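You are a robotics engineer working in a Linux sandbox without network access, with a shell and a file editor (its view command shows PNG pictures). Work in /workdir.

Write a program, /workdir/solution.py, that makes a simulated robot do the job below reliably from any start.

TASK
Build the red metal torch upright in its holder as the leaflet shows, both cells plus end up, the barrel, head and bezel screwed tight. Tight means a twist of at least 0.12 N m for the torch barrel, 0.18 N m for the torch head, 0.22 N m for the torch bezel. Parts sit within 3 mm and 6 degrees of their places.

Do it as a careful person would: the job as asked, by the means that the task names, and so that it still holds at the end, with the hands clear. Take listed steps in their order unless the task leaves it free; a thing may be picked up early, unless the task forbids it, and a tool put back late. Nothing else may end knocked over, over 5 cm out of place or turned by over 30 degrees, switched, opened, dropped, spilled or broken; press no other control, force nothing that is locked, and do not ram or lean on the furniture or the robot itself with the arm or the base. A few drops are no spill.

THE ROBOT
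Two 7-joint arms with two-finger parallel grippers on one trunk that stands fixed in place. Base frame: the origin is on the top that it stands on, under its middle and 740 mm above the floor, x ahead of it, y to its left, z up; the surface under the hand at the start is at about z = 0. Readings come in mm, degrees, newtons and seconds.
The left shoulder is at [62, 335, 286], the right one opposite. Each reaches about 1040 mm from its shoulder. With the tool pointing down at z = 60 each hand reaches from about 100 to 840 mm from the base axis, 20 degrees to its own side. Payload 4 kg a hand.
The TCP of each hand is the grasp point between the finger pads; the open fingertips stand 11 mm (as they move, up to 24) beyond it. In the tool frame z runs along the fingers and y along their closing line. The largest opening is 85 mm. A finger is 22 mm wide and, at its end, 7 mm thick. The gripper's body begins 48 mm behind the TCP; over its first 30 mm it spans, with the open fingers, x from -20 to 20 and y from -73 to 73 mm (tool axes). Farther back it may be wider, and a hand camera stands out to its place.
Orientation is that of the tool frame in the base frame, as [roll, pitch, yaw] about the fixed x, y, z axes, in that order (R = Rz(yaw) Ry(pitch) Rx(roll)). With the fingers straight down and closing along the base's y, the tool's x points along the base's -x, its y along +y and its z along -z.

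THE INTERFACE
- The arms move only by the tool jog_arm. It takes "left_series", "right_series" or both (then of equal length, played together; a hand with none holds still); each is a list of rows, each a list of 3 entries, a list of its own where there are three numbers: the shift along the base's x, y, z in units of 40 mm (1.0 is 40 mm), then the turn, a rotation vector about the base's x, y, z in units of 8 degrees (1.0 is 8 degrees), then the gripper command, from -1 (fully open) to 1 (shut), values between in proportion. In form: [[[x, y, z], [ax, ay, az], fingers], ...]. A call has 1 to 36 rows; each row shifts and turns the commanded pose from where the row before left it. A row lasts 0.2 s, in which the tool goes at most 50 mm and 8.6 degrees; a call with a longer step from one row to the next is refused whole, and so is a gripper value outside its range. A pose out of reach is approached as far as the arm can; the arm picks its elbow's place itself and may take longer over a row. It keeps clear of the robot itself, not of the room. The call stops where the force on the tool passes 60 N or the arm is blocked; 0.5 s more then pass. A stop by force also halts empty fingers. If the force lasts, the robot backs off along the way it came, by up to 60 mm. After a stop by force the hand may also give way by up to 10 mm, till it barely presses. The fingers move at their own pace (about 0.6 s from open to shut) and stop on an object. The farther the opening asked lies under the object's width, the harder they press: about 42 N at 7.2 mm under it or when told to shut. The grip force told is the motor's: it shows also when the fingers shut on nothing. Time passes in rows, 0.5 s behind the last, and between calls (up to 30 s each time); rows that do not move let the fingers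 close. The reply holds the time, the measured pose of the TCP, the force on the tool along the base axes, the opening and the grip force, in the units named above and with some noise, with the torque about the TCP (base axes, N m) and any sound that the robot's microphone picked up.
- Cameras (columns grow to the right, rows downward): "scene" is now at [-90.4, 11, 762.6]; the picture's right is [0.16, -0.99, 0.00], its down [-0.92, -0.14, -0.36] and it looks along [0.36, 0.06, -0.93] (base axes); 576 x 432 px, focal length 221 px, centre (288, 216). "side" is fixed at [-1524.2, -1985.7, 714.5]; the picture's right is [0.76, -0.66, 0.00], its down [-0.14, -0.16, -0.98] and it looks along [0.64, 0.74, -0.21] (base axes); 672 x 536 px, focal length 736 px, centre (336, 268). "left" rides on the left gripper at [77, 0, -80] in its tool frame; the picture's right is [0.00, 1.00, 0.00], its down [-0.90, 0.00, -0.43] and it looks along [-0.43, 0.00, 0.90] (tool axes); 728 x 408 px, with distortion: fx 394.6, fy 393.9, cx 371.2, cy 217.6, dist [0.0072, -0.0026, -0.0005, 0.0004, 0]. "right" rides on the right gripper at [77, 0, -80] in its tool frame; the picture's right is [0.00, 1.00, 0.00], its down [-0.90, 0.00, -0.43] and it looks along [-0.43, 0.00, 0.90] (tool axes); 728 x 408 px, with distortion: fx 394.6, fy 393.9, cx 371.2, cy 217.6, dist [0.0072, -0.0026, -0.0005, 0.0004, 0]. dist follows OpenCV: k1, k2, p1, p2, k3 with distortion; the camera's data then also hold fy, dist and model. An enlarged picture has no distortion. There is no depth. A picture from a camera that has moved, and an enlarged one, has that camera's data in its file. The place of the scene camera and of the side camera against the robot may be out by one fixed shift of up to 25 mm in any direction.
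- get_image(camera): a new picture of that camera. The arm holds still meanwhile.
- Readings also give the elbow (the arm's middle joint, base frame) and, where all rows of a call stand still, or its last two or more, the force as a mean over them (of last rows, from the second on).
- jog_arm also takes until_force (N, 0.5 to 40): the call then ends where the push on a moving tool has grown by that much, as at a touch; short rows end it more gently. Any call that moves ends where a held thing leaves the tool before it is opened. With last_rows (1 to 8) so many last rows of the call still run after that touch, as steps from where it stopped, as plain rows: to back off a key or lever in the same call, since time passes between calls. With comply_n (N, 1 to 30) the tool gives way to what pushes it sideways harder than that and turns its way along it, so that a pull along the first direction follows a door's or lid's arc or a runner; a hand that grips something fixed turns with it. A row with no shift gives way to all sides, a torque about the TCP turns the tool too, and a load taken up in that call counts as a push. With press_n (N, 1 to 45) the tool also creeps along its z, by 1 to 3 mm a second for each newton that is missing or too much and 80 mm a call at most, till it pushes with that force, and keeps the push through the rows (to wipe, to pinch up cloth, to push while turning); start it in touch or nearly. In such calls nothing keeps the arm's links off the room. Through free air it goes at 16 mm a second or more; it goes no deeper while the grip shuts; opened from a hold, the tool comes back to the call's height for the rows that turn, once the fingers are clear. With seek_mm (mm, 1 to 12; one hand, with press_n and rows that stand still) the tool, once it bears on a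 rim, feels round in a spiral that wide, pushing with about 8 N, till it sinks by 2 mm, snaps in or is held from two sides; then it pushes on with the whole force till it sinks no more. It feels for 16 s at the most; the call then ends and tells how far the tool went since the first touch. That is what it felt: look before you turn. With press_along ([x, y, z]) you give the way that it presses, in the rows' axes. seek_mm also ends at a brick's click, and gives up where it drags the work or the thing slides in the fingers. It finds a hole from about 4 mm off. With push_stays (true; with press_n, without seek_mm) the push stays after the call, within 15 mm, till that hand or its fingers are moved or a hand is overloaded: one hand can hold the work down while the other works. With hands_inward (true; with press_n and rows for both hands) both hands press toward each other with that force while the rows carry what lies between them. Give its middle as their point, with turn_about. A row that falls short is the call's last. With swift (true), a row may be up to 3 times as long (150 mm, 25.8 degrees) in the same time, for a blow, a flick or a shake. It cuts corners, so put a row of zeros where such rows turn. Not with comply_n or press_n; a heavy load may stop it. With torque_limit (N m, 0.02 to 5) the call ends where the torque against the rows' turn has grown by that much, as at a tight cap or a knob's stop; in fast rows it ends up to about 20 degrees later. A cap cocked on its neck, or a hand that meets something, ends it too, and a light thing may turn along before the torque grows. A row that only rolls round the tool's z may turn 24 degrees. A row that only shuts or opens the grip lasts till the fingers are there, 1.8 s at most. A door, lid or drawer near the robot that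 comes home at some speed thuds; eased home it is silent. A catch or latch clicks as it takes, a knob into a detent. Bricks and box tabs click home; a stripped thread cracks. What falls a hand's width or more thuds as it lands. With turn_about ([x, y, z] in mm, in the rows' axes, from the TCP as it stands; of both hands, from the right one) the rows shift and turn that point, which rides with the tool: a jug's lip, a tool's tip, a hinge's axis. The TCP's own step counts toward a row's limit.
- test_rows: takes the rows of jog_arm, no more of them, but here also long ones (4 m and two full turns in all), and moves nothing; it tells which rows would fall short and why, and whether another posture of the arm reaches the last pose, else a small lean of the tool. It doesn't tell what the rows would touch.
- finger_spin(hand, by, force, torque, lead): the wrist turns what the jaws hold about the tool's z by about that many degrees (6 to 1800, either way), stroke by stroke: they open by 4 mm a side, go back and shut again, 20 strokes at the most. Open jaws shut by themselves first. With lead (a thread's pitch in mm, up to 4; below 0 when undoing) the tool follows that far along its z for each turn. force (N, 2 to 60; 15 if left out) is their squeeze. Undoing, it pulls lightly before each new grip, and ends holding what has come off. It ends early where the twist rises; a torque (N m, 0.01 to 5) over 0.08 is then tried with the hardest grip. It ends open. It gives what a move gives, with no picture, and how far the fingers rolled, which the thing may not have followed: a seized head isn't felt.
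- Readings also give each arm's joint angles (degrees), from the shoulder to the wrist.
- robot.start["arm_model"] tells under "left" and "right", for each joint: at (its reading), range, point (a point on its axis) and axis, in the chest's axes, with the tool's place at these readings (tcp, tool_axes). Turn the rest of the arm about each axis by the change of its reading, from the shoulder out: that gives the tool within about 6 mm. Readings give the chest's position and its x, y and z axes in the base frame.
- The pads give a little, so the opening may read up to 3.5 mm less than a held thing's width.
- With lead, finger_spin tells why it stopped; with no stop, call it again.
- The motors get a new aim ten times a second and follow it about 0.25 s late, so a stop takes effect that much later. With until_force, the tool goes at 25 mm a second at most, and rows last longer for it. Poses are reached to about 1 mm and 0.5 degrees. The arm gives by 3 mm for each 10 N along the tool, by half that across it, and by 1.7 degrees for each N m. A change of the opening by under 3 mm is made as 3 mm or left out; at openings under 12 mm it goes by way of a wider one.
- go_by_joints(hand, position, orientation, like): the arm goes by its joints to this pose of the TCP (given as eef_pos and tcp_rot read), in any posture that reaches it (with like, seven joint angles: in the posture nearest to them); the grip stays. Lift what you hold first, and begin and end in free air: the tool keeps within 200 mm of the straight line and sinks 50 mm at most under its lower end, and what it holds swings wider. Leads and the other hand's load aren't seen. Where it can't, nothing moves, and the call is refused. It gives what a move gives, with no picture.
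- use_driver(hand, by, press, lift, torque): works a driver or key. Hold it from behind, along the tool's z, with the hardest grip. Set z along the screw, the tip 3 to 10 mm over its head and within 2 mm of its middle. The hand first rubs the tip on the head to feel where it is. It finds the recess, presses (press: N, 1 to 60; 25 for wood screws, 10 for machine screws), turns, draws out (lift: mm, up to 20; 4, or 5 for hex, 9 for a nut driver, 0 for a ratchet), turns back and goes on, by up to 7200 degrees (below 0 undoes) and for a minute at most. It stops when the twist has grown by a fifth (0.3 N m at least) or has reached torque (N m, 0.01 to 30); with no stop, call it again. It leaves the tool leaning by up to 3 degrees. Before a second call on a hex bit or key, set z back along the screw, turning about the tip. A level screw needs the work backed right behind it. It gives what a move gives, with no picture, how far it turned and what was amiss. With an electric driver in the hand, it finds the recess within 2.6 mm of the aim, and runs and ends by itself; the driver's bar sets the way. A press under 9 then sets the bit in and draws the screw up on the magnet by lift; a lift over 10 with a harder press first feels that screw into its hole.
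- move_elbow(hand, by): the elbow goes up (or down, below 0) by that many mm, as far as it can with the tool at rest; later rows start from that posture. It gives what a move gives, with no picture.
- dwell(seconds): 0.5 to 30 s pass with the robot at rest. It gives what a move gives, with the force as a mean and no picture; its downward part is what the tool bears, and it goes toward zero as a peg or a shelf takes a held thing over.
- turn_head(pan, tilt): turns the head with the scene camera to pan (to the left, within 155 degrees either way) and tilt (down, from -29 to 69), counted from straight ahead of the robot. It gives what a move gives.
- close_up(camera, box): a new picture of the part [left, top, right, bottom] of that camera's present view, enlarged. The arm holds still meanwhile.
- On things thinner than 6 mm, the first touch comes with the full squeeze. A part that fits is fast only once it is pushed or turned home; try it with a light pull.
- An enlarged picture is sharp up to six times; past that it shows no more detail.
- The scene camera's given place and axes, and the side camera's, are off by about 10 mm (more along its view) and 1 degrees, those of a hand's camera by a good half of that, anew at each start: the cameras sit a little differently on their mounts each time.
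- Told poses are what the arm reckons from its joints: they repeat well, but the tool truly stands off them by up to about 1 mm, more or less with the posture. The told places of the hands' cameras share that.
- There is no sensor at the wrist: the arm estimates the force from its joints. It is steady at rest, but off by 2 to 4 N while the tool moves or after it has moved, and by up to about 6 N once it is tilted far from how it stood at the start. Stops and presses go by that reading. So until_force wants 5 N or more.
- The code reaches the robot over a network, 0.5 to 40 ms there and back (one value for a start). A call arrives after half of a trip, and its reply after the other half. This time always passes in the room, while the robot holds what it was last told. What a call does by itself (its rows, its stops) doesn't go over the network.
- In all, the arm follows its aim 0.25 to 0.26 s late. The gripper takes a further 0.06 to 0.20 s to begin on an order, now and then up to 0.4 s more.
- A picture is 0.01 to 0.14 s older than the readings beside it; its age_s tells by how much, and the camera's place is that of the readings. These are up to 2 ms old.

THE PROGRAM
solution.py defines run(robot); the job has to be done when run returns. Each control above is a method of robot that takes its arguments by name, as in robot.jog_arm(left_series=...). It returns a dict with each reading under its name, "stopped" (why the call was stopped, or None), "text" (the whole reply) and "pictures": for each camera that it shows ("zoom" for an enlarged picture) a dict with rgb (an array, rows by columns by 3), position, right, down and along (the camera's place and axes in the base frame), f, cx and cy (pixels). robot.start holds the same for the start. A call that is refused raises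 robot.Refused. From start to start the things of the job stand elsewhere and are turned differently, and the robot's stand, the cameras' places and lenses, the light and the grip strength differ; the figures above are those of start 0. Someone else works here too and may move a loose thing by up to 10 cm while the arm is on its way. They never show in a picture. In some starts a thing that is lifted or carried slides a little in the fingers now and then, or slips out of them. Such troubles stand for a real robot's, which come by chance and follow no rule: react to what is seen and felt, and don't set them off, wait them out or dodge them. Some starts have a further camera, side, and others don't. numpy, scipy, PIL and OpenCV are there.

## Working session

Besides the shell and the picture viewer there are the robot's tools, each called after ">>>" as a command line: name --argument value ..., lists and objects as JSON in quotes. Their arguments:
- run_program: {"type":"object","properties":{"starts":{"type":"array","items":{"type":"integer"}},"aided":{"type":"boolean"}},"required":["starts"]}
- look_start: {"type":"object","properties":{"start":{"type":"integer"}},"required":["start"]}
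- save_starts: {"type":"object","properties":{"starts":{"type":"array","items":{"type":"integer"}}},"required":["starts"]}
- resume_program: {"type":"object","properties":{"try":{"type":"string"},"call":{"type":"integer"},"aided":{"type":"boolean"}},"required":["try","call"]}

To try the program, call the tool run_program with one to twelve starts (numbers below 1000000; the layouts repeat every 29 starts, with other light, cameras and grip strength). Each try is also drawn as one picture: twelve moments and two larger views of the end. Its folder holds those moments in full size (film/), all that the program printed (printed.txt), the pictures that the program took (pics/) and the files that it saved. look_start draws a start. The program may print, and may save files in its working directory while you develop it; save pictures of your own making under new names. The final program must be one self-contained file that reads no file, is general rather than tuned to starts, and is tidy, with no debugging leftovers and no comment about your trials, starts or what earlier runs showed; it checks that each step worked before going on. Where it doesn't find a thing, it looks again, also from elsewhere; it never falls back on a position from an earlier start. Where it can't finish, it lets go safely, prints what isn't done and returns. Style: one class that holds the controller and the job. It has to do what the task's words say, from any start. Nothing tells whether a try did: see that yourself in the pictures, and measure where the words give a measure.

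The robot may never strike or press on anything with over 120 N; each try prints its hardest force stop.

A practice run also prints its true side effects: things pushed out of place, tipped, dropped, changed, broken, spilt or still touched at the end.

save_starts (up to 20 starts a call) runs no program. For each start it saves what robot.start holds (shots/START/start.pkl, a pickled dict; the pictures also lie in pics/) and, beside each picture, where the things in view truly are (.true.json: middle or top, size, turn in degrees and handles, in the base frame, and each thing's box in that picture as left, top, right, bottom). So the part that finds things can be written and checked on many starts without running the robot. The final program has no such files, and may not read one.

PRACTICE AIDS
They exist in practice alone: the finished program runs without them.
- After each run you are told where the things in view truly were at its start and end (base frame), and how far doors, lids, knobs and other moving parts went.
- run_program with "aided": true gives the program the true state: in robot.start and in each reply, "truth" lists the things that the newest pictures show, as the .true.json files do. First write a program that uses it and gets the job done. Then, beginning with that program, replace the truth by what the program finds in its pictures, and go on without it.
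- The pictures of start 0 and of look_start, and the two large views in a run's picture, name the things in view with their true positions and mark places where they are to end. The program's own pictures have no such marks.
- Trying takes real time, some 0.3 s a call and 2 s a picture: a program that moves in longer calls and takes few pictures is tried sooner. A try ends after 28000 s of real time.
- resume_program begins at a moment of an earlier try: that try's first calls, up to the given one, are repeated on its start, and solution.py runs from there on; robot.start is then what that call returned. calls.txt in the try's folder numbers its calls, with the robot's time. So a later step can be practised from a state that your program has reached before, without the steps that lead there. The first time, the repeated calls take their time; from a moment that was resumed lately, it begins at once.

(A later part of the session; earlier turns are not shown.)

View /tmp/m0.png

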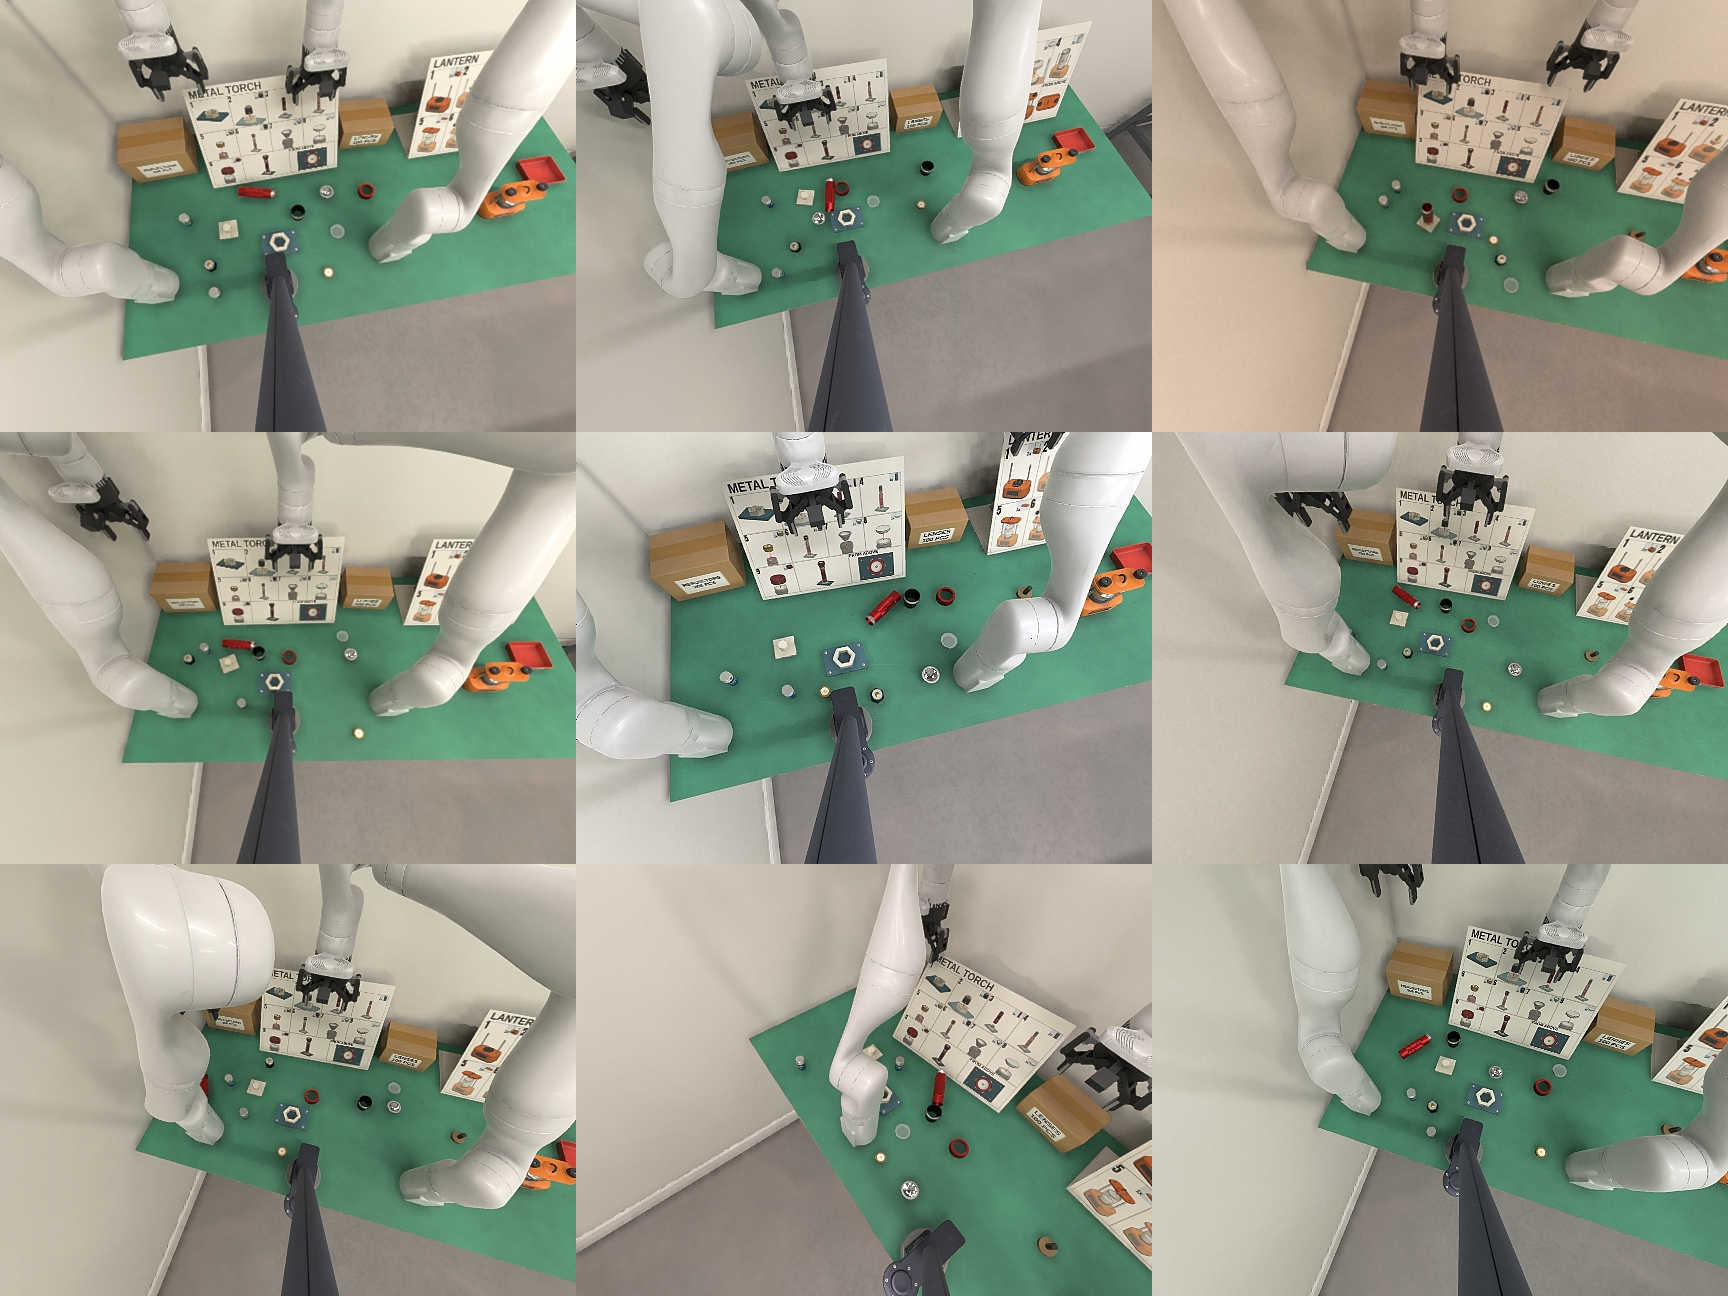

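View /tmp/m1.png

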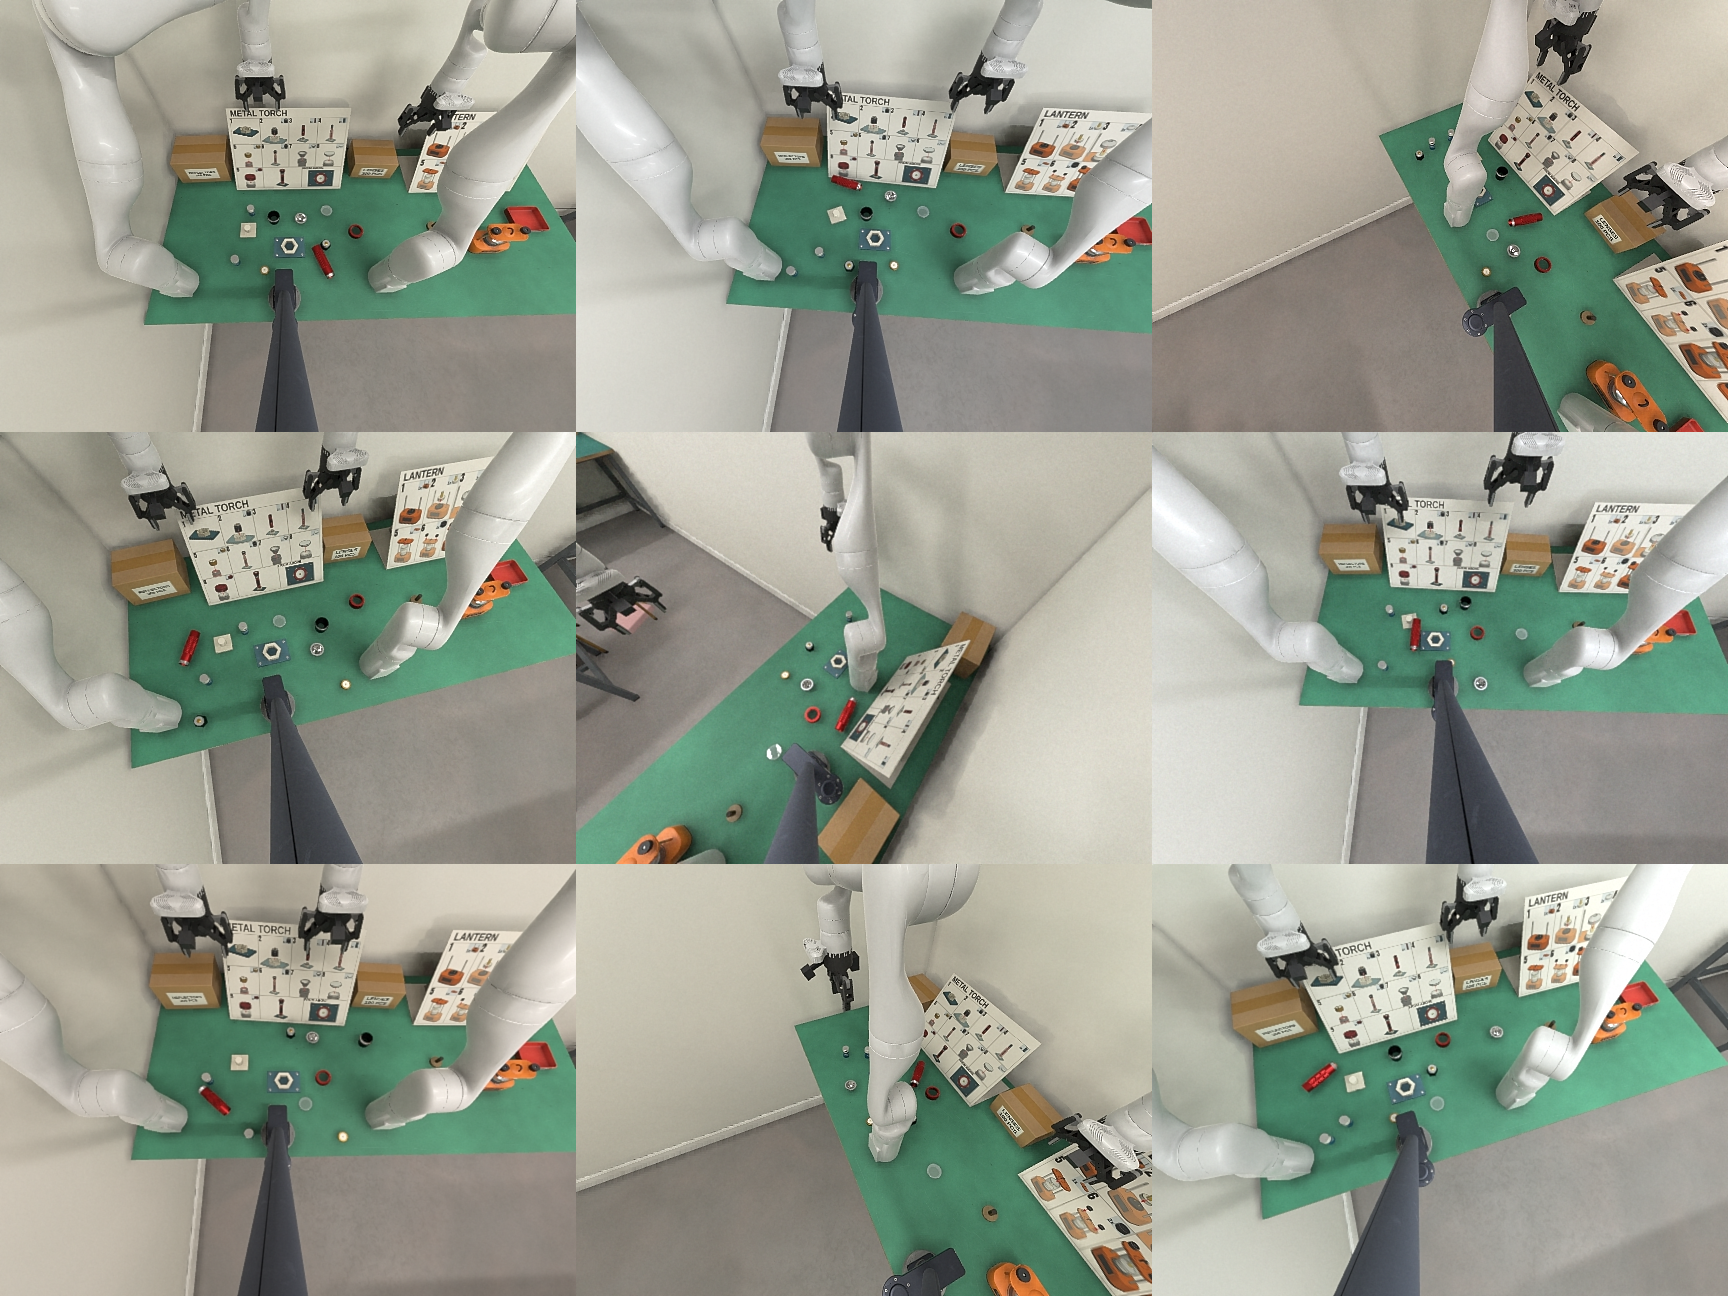

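View /tmp/m2.png

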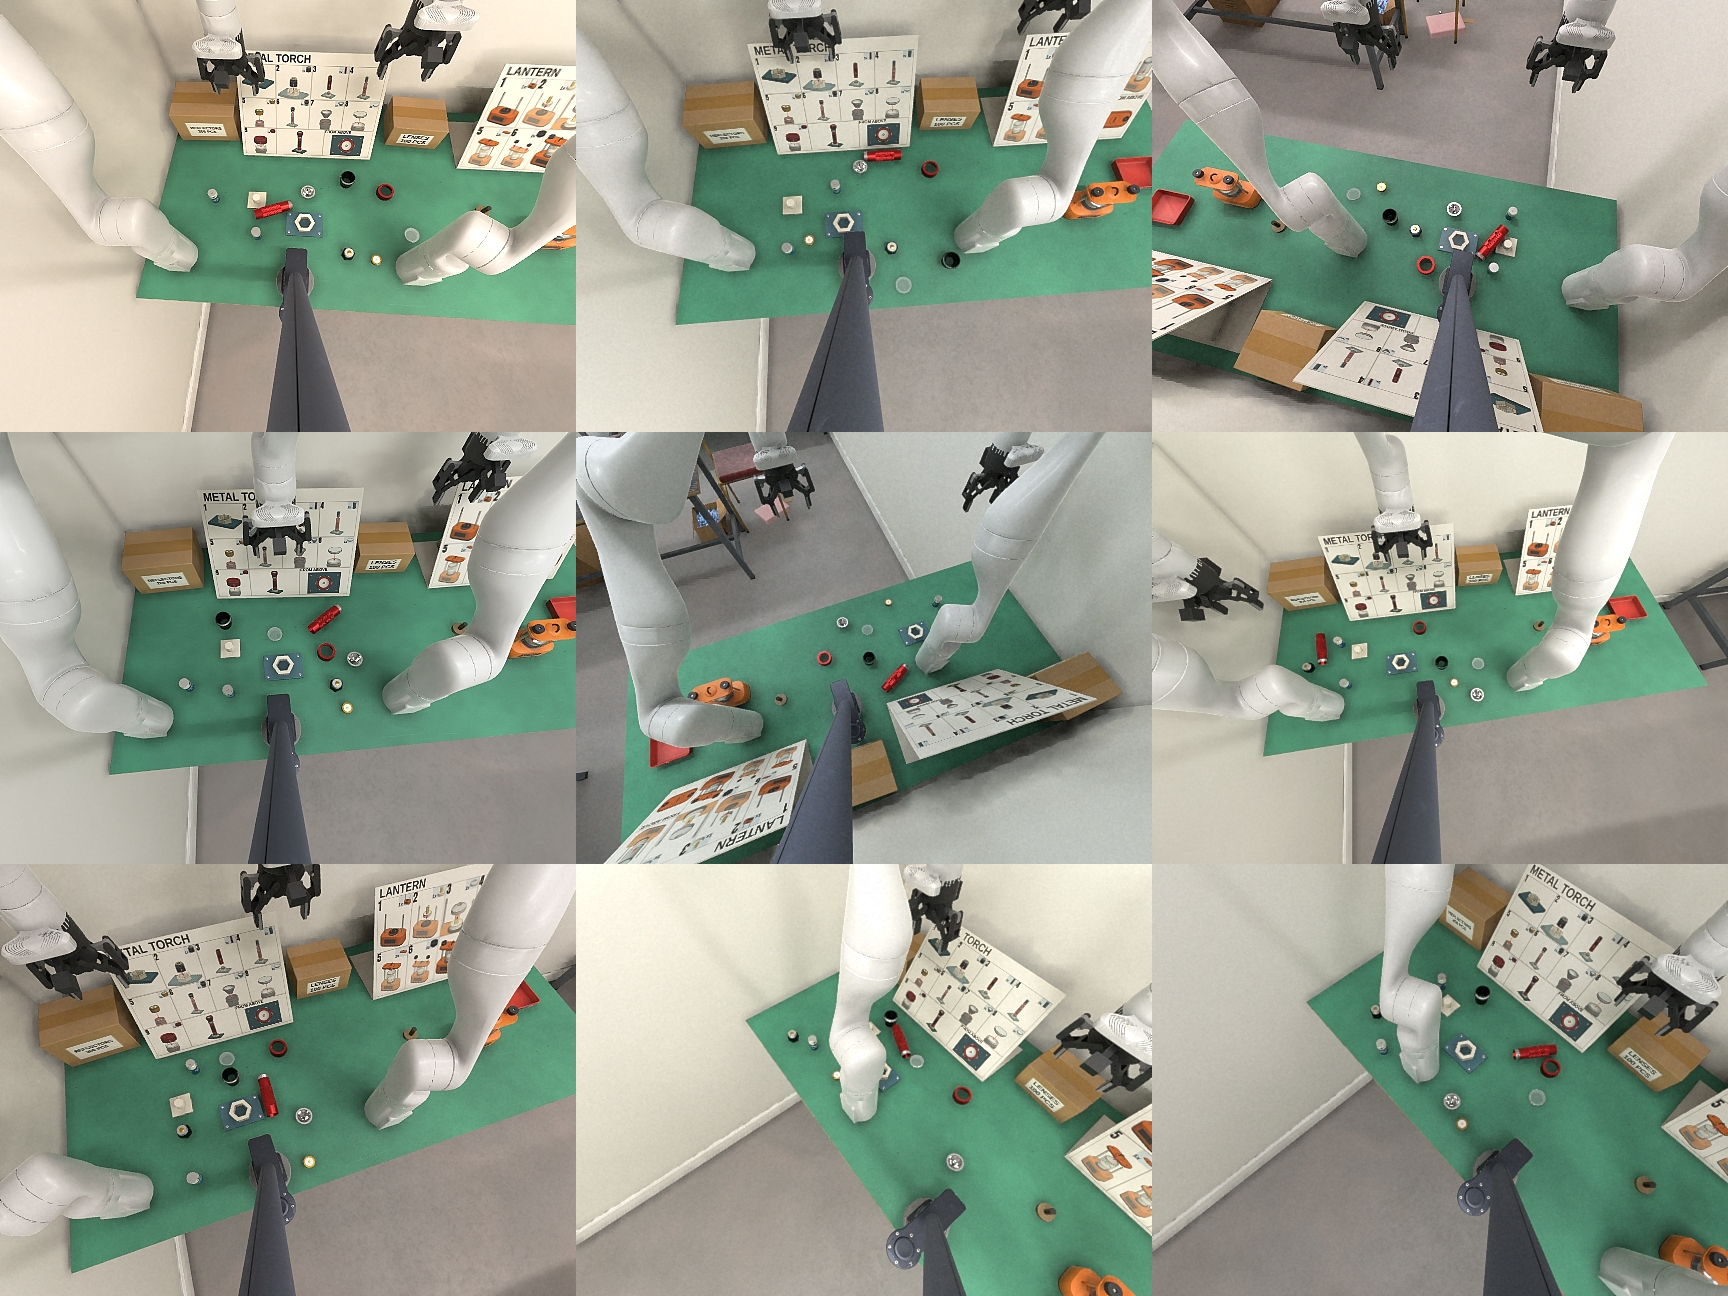

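```bash
cd /workdir; cat > solution.py <<'E'
import numpy as np
def run(robot):
    print(dir(robot))
    r=robot.jog_arm(left_series=[[[0,1,0.3],[0,0,0],-1]]*7, right_series=[[[0,-0.5,0.3],[0,0,0],-1]]*7)
    print(r['text']); print(r.keys())
    r=robot.close_up(camera='scene',box=[260,85,410,195])
    print(r['text']); print({k:v for k,v in r['pictures']['zoom'].items() if k!='rgb'}, r['pictures']['zoom']['rgb'].shape)
    for b in ([264,95,340,152],[330,95,406,152],[264,135,340,192],[330,135,406,192],[210,185,310,260],[290,180,390,255],[310,220,410,295]):
        robot.close_up(camera='scene',box=b)
E
```

```text
(no output)
```

>>> run_program --starts '[0]' --aided true

```text
start 0: the program ran to its end; ended at 2 s after 9 calls; force stops 0; side effects: none; picture: runs/003_start0/film.png
truly, at the start (base frame, mm): tail cap middle [157.0, 270.0, 16.0], turned 141.0 degrees; round cell middle [-28.0, 225.0, 25.0], turned -154.0 degrees; round cell middle [150.0, 99.0, 25.0], turned -169.0 degrees; led holder middle [48.0, -124.0, 7.0], turned -37.0 degrees; wide reflector middle [196.0, -303.0, 12.0], turned -161.0 degrees; round lens middle [304.0, 14.0, 5.0], turned -151.0 degrees; torch barrel middle [327.0, -139.0, 16.0], turned 133.0 degrees; torch head middle [316.0, -204.0, 21.0], turned 102.0 degrees; torch bezel middle [160.0, -164.0, 10.0], turned 109.0 degrees; leaflet middle [471.0, -27.0, 133.0], turned -88.0 degrees; lens carton middle [540.0, -370.0, 45.0], turned -93.0 degrees; barrel peg middle [245.0, 130.0, 14.0], turned -90.0 degrees; reflector carton middle [535.0, 315.0, 60.0], turned -88.0 degrees; burnt module middle [245.0, -560.0, 20.0], turned -70.0 degrees
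truly, at the end (base frame, mm): tail cap middle [157.0, 270.0, 16.0], turned 141.0 degrees; round cell middle [-28.0, 225.0, 25.0], turned -154.0 degrees; round cell middle [150.0, 99.0, 25.0], turned -169.0 degrees; led holder middle [48.0, -124.0, 7.0], turned -37.0 degrees; wide reflector middle [196.0, -303.0, 12.0], turned -161.0 degrees; round lens middle [304.0, 14.0, 5.0], turned -151.0 degrees; torch barrel middle [327.0, -139.0, 16.0], turned 133.0 degrees; torch head middle [316.0, -204.0, 21.0], turned 102.0 degrees; torch bezel middle [160.0, -164.0, 10.0], turned 109.0 degrees; reflector carton middle [535.0, 315.0, 60.0], turned -88.0 degrees; lens carton middle [540.0, -370.0, 45.0], turned -93.0 degrees; leaflet middle [494.0, -720.0, 133.0], turned -90.0 degrees; leaflet middle [471.0, -27.0, 133.0], turned -88.0 degrees; burnt module middle [245.0, -560.0, 20.0], turned -70.0 degrees; barrel peg middle [245.0, 130.0, 14.0], turned -90.0 degrees
['Refused', '__class__', '__delattr__', '__dict__', '__dir__', '__doc__', '__eq__', '__firstlineno__', '__format__', '__ge__', '__getattr__', '__getattribute__', '__getstate__', '__gt__', '__hash__', '__init__', '__init_subclass__', '__le__', '__lt__', '__module__', '__ne__', '__new__', '__reduce__', '__reduce_ex__', '__repr__', '__setattr__', '__sizeof__', '__static_attributes__', '__str__', '__subclasshook__', '__weakref__', '_answer', '_n', 'start']
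clock: 2.3
left_eef_pos: [457.3, 322.2, 341.9]
left_tcp_rot: [-179.9, 0.0, 180.0]
left_wrist_force: [-1.8, -1.1, -0.4]
left_ft_torque: [0.11, -0.36, 0.08]
left_grip_width: 85.3
left_grasp_force: 0.0
left_joint angles: [-11.5, 12.7, -15.8, 86.2, 3.4, 81.6, 175.6]
left_elbow: [147.9, 354.0, 697.1]
right_eef_pos: [467.4, -416.8, 359.5]
right_tcp_rot: [179.9, 0.0, 179.9]
right_wrist_force: [-0.4, -0.4, 0.5]
right_ft_torque: [0.28, 0.08, -0.15]
right_grip_width: 85.3
right_grasp_force: 0.1
right_joint angles: [-57.5, 38.7, -89.7, 78.8, 39.1, 98.5, 154.7]
right_elbow: [189.0, -554.1, 617.9]
left joints allow a turn about the tool's z of: [0.0, -360.0]
right joints allow a turn about the tool's z of: [360.0, -30.0]
chest position: [0.0, 0.1, 285.7]
chest axes: [[1.0, 0.0, 0.0], [0.0, 1.0, 0.0], [0.0, 0.0, 1.0]]
head pan, tilt: [9.0, 68.8]
dict_keys(['stopped', 'text', 'clock', 'left_eef_pos', 'left_tcp_rot', 'left_wrist_force', 'left_ft_torque', 'left_grip_width', 'left_grasp_force', 'left_joint angles', 'left_elbow', 'right_eef_pos', 'right_tcp_rot', 'right_wrist_force', 'right_ft_torque', 'right_grip_width', 'right_grasp_force', 'right_joint angles', 'right_elbow', "left joints allow a turn about the tool's z of", "right joints allow a turn about the tool's z of", 'chest position', 'chest axes', 'head pan, tilt', 'truth', 'pictures'])
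3.84 times; it has an f, cx and cy of its own
{'position': array([-90.4,  11. , 762.6]), 'right': array([ 0.1556, -0.9878,  0.    ]), 'down': array([-0.9207, -0.1451, -0.3624]), 'along': array([ 0.3579,  0.0564, -0.932 ]), 'f': 848.8, 'cx': 107.5, 'cy': 507.8, 'age_s': 0.092} (432, 576, 3)
```

```bash
cd /workdir; ls -R runs/003_start0; cat runs/003_start0/calls.txt; python3 - <<'E'
from PIL import Image
import glob
fs=sorted(glob.glob('runs/003_start0/pics/*zoom*.png'))
print(fs)
im=Image.new('RGB',(576*2,432*2))
for j,f in enumerate(fs[1:5]): im.paste(Image.open(f),((j%2)*576,(j//2)*432))
im.save('/tmp/a.png')
im=Image.new('RGB',(576*2,432*2))
for j,f in enumerate(fs[5:8]+fs[:1]): im.paste(Image.open(f),((j%2)*576,(j//2)*432))
im.save('/tmp/b.png')
E
```

```text
runs/003_start0:
calls.txt
film
film.png
pics
printed.txt
solution.py

runs/003_start0/film:
00_0s.png
01_0s.png
02_0s.png
03_0s.png
04_0s.png
05_0s.png
06_2s.png
07_2s.png
08_2s.png
09_2s.png
10_2s.png
11_2s.png

runs/003_start0/pics:
000_left.json
000_left.png
000_right.json
000_right.png
000_scene.json
000_scene.png
000_side.json
000_side.png
002_zoom.json
002_zoom.png
003_zoom.json
003_zoom.png
004_zoom.json
004_zoom.png
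005_zoom.json
005_zoom.png
006_zoom.json
006_zoom.png
007_zoom.json
007_zoom.png
008_zoom.json
008_zoom.png
009_zoom.json
009_zoom.png
1 2.3 s jog_arm
2 2.3 s close_up
3 2.3 s close_up
4 2.3 s close_up
5 2.3 s close_up
6 2.3 s close_up
7 2.3 s close_up
8 2.4 s close_up
9 2.4 s close_up
['runs/003_start0/pics/002_zoom.png', 'runs/003_start0/pics/003_zoom.png', 'runs/003_start0/pics/004_zoom.png', 'runs/003_start0/pics/005_zoom.png', 'runs/003_start0/pics/006_zoom.png', 'runs/003_start0/pics/007_zoom.png', 'runs/003_start0/pics/008_zoom.png', 'runs/003_start0/pics/009_zoom.png']
```

View /tmp/a.png

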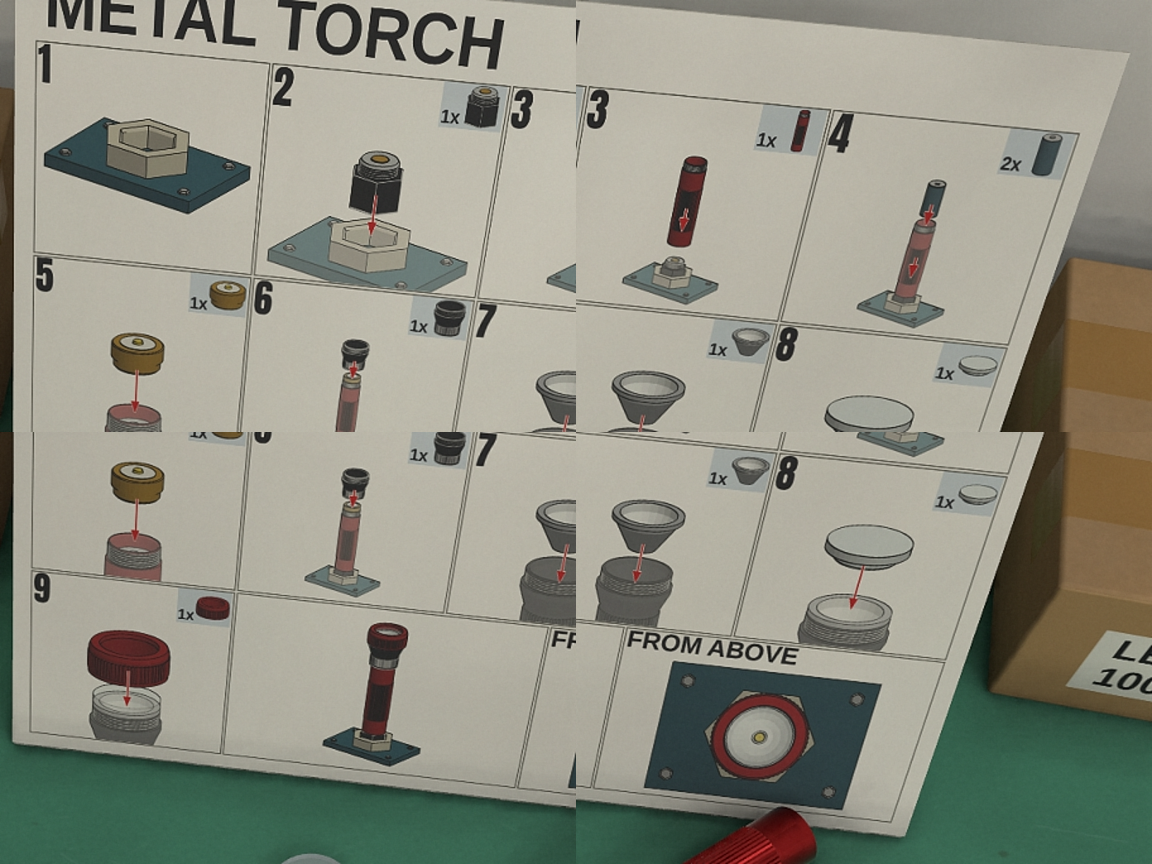

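View /tmp/b.png

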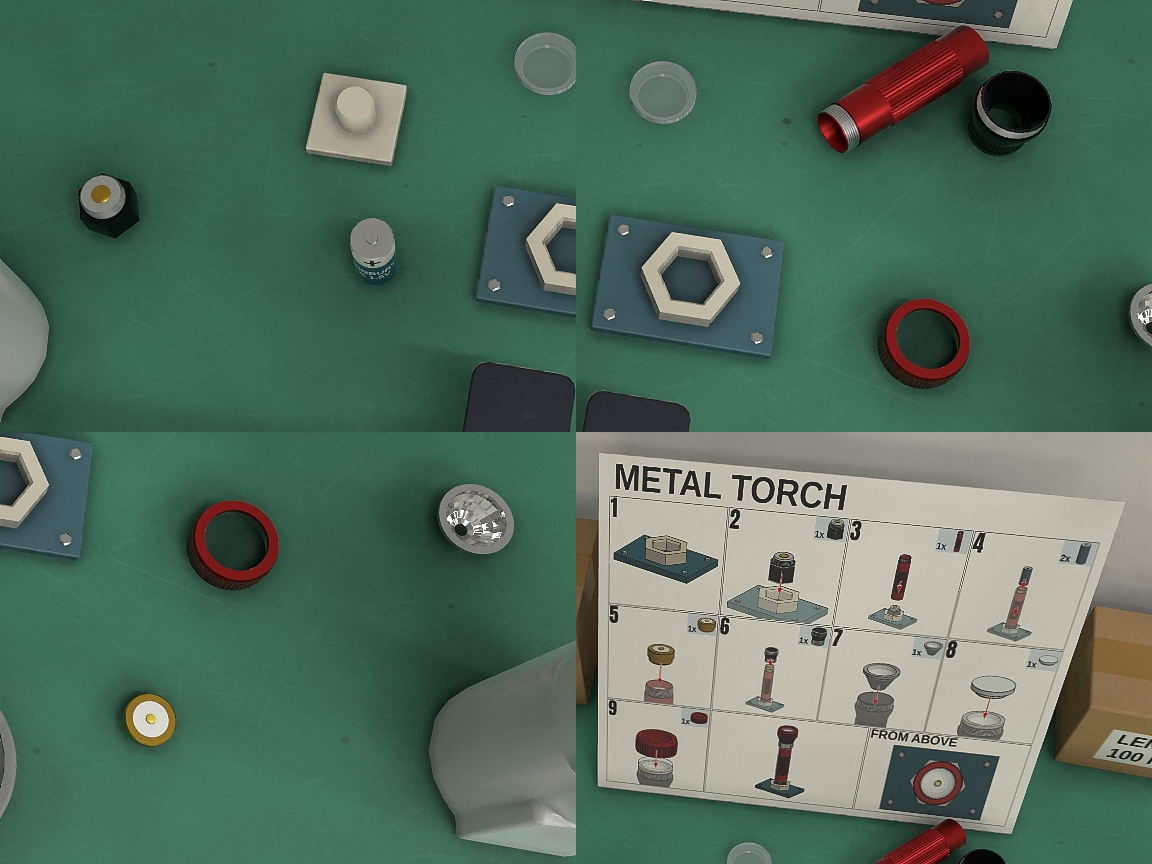

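```bash
cd /workdir; cat > solution.py <<'E'
import numpy as np
from scipy.spatial.transform import Rotation as Ro
def rows_to(p0,R0,p1,R1,g):
    d=np.array(p1,float)-p0; rv=Ro.from_matrix(R1@R0.T).as_rotvec(degrees=True)
    n=int(max(1,np.ceil(np.linalg.norm(d)/40),np.ceil(np.linalg.norm(rv)/8)))
    return [[list(d/n/40),list(rv/n/8),g]]*n
def RR(e): return Ro.from_euler('xyz',e,degrees=True).as_matrix()
def run(robot):
    s=robot.start
    for b in ([220,190,400,335],[300,140,420,236],[220,40,400,200]):
        robot.close_up(camera='side',box=b)
    # reach map
    for h in ('left','right'):
        p0=np.array(s[h+'_eef_pos']);R0=RR(s[h+'_tcp_rot'])
        for tgt in ([170,0,250],[170,0,30],[60,-100,30],[-28,225,30]):
            mid=np.array([tgt[0],tgt[1],300.])
            rows=[[list((mid-p0)/40),[0,0,0],-1],[list((np.array(tgt)-mid)/40),[0,0,0],-1]]
            r=robot.test_rows(**{h+'_series':rows})
            print(h,tgt,r['text'],[k for k in r])
    r=robot.turn_head(pan=0,tilt=69)
    print(r['text'][:100], r['pictures'].keys())
    r=robot.get_image(camera='scene'); print(r['text'],r.keys(),{k:v for k,v in r['pictures']['scene'].items() if k!='rgb'})
    r=robot.turn_head(pan=90,tilt=69);r=robot.get_image(camera='scene'); print({k:v for k,v in r['pictures']['scene'].items() if k!='rgb'})
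    r=robot.turn_head(pan=-90,tilt=69);r=robot.get_image(camera='scene'); print({k:v for k,v in r['pictures']['scene'].items() if k!='rgb'})
    r=robot.turn_head(pan=90,tilt=20);r=robot.get_image(camera='scene'); print({k:v for k,v in r['pictures']['scene'].items() if k!='rgb'})
E
```

```text
(no output)
```

>>> run_program --starts '[0]' --aided true

```text
start 0: the program ran to its end; ended at 9 s after 19 calls; force stops 0; side effects: none; picture: runs/004_start0/film.png
truly, at the start (base frame, mm): tail cap middle [157.0, 270.0, 16.0], turned 141.0 degrees; round cell middle [-28.0, 225.0, 25.0], turned -154.0 degrees; round cell middle [150.0, 99.0, 25.0], turned -169.0 degrees; led holder middle [48.0, -124.0, 7.0], turned -37.0 degrees; wide reflector middle [196.0, -303.0, 12.0], turned -161.0 degrees; round lens middle [304.0, 14.0, 5.0], turned -151.0 degrees; torch barrel middle [327.0, -139.0, 16.0], turned 133.0 degrees; torch head middle [316.0, -204.0, 21.0], turned 102.0 degrees; torch bezel middle [160.0, -164.0, 10.0], turned 109.0 degrees; leaflet middle [471.0, -27.0, 133.0], turned -88.0 degrees; lens carton middle [540.0, -370.0, 45.0], turned -93.0 degrees; barrel peg middle [245.0, 130.0, 14.0], turned -90.0 degrees; reflector carton middle [535.0, 315.0, 60.0], turned -88.0 degrees; burnt module middle [245.0, -560.0, 20.0], turned -70.0 degrees
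truly, at the end (base frame, mm): round cell middle [-28.0, 225.0, 25.0], turned -154.0 degrees; round cell middle [150.0, 99.0, 25.0], turned -169.0 degrees; led holder middle [48.0, -124.0, 7.0], turned -37.0 degrees; wide reflector middle [196.0, -303.0, 12.0], turned -161.0 degrees; torch barrel middle [327.0, -139.0, 16.0], turned 133.0 degrees; torch head middle [316.0, -204.0, 21.0], turned 102.0 degrees; leaflet middle [471.0, -27.0, 133.0], turned -88.0 degrees; lens carton middle [540.0, -370.0, 45.0], turned -93.0 degrees; barrel peg middle [245.0, 130.0, 14.0], turned -90.0 degrees; reflector carton middle [535.0, 315.0, 60.0], turned -88.0 degrees; burnt module middle [245.0, -560.0, 20.0], turned -70.0 degrees
left [170, 0, 250] every row is in reach ['stopped', 'text', 'every row is in reach', 'truth', 'pictures']
left [170, 0, 30] every row is in reach ['stopped', 'text', 'every row is in reach', 'truth', 'pictures']
left [60, -100, 30] every row is in reach ['stopped', 'text', 'every row is in reach', 'truth', 'pictures']
left [-28, 225, 30] left hand would fall short: row 2 (row 2: joint 4 at its end (1 is at the shoulder); short by 139.0 mm and 0.0 degrees; no clear posture reaches the last pose from here; it does with the tool turned by [30.0, 0.0, 0.0] degrees about the base axes) ['stopped', 'text', 'left hand would fall short', 'truth', 'pictures']
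right [170, 0, 250] every row is in reach ['stopped', 'text', 'every row is in reach', 'truth', 'pictures']
right [170, 0, 30] every row is in reach ['stopped', 'text', 'every row is in reach', 'truth', 'pictures']
right [60, -100, 30] every row is in reach ['stopped', 'text', 'every row is in reach', 'truth', 'pictures']
right [-28, 225, 30] every row is in reach ['stopped', 'text', 'every row is in reach', 'truth', 'pictures']
clock: 1.2
left_eef_pos: [458.0, 41.7, 257.6]
left_tcp_rot: [-180.0, 0.0, 180.0]
left_wrist_force: [ dict_keys([])
taken dict_keys(['stopped', 'text', 'taken', 'truth', 'pictures']) {'position': array([-8.950e+01,  1.000e-01,  7.626e+02]), 'right': array([ 8.e-04, -1.e+00,  0.e+00]), 'down': array([-9.320e-01, -8.000e-04, -3.624e-01]), 'along': array([ 3.624e-01,  3.000e-04, -9.320e-01]), 'f': 221.0, 'cx': 288.0, 'cy': 216.0, 'age_s': 0.087}
{'position': array([-159.9,   70.5,  762.6]), 'right': array([ 1.    , -0.0011,  0.    ]), 'down': array([-0.0011, -0.932 , -0.3625]), 'along': array([ 4.000e-04,  3.625e-01, -9.320e-01]), 'f': 221.0, 'cx': 288.0, 'cy': 216.0, 'age_s': 0.1}
{'position': array([-160.1,  -70.5,  762.6]), 'right': array([-1.    ,  0.0014,  0.    ]), 'down': array([ 0.0013,  0.9318, -0.3629]), 'along': array([-5.000e-04, -3.629e-01, -9.318e-01]), 'f': 221.0, 'cx': 288.0, 'cy': 216.0, 'age_s': 0.081}
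{'position': array([-160.1,  130.8,  853.6]), 'right': array([1.e+00, 7.e-04, 0.e+00]), 'down': array([ 2.000e-04, -3.435e-01, -9.392e-01]), 'along': array([-6.000e-04,  9.392e-01, -3.435e-01]), 'f': 221.0, 'cx': 288.0, 'cy': 216.0, 'age_s': 0.073}
```

```bash
cd /workdir; mkdir -p dev; cat > dev/mont.py <<'E'
import sys
from PIL import Image, ImageDraw
out=sys.argv[1]; cols=int(sys.argv[2]); sc=float(sys.argv[3]); fs=sys.argv[4:]
ims=[Image.open(f).convert('RGB') for f in fs]
ims=[i.resize((int(i.width*sc),int(i.height*sc)),Image.LANCZOS) for i in ims]
w=max(i.width for i in ims);h=max(i.height for i in ims)
M=Image.new('RGB',(w*cols,h*((len(ims)+cols-1)//cols)))
d=ImageDraw.Draw(M)
for j,i in enumerate(ims):
    M.paste(i,((j%cols)*w,(j//cols)*h)); d.text(((j%cols)*w+3,(j//cols)*h+3),fs[j].split('/')[-1],fill=(255,255,0))
M.save(out)
E
ls runs/004_start0/pics/*.png; python3 dev/mont.py /tmp/a.png 3 0.9 runs/004_start0/pics/00[123]_zoom.png runs/004_start0/pics/01[579]_scene.png
```

```text
runs/004_start0/pics/000_left.png
runs/004_start0/pics/000_right.png
runs/004_start0/pics/000_scene.png
runs/004_start0/pics/000_side.png
runs/004_start0/pics/001_zoom.png
runs/004_start0/pics/002_zoom.png
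runs/004_start0/pics/003_zoom.png
runs/004_start0/pics/013_scene.png
runs/004_start0/pics/015_scene.png
runs/004_start0/pics/017_scene.png
runs/004_start0/pics/019_scene.png
```

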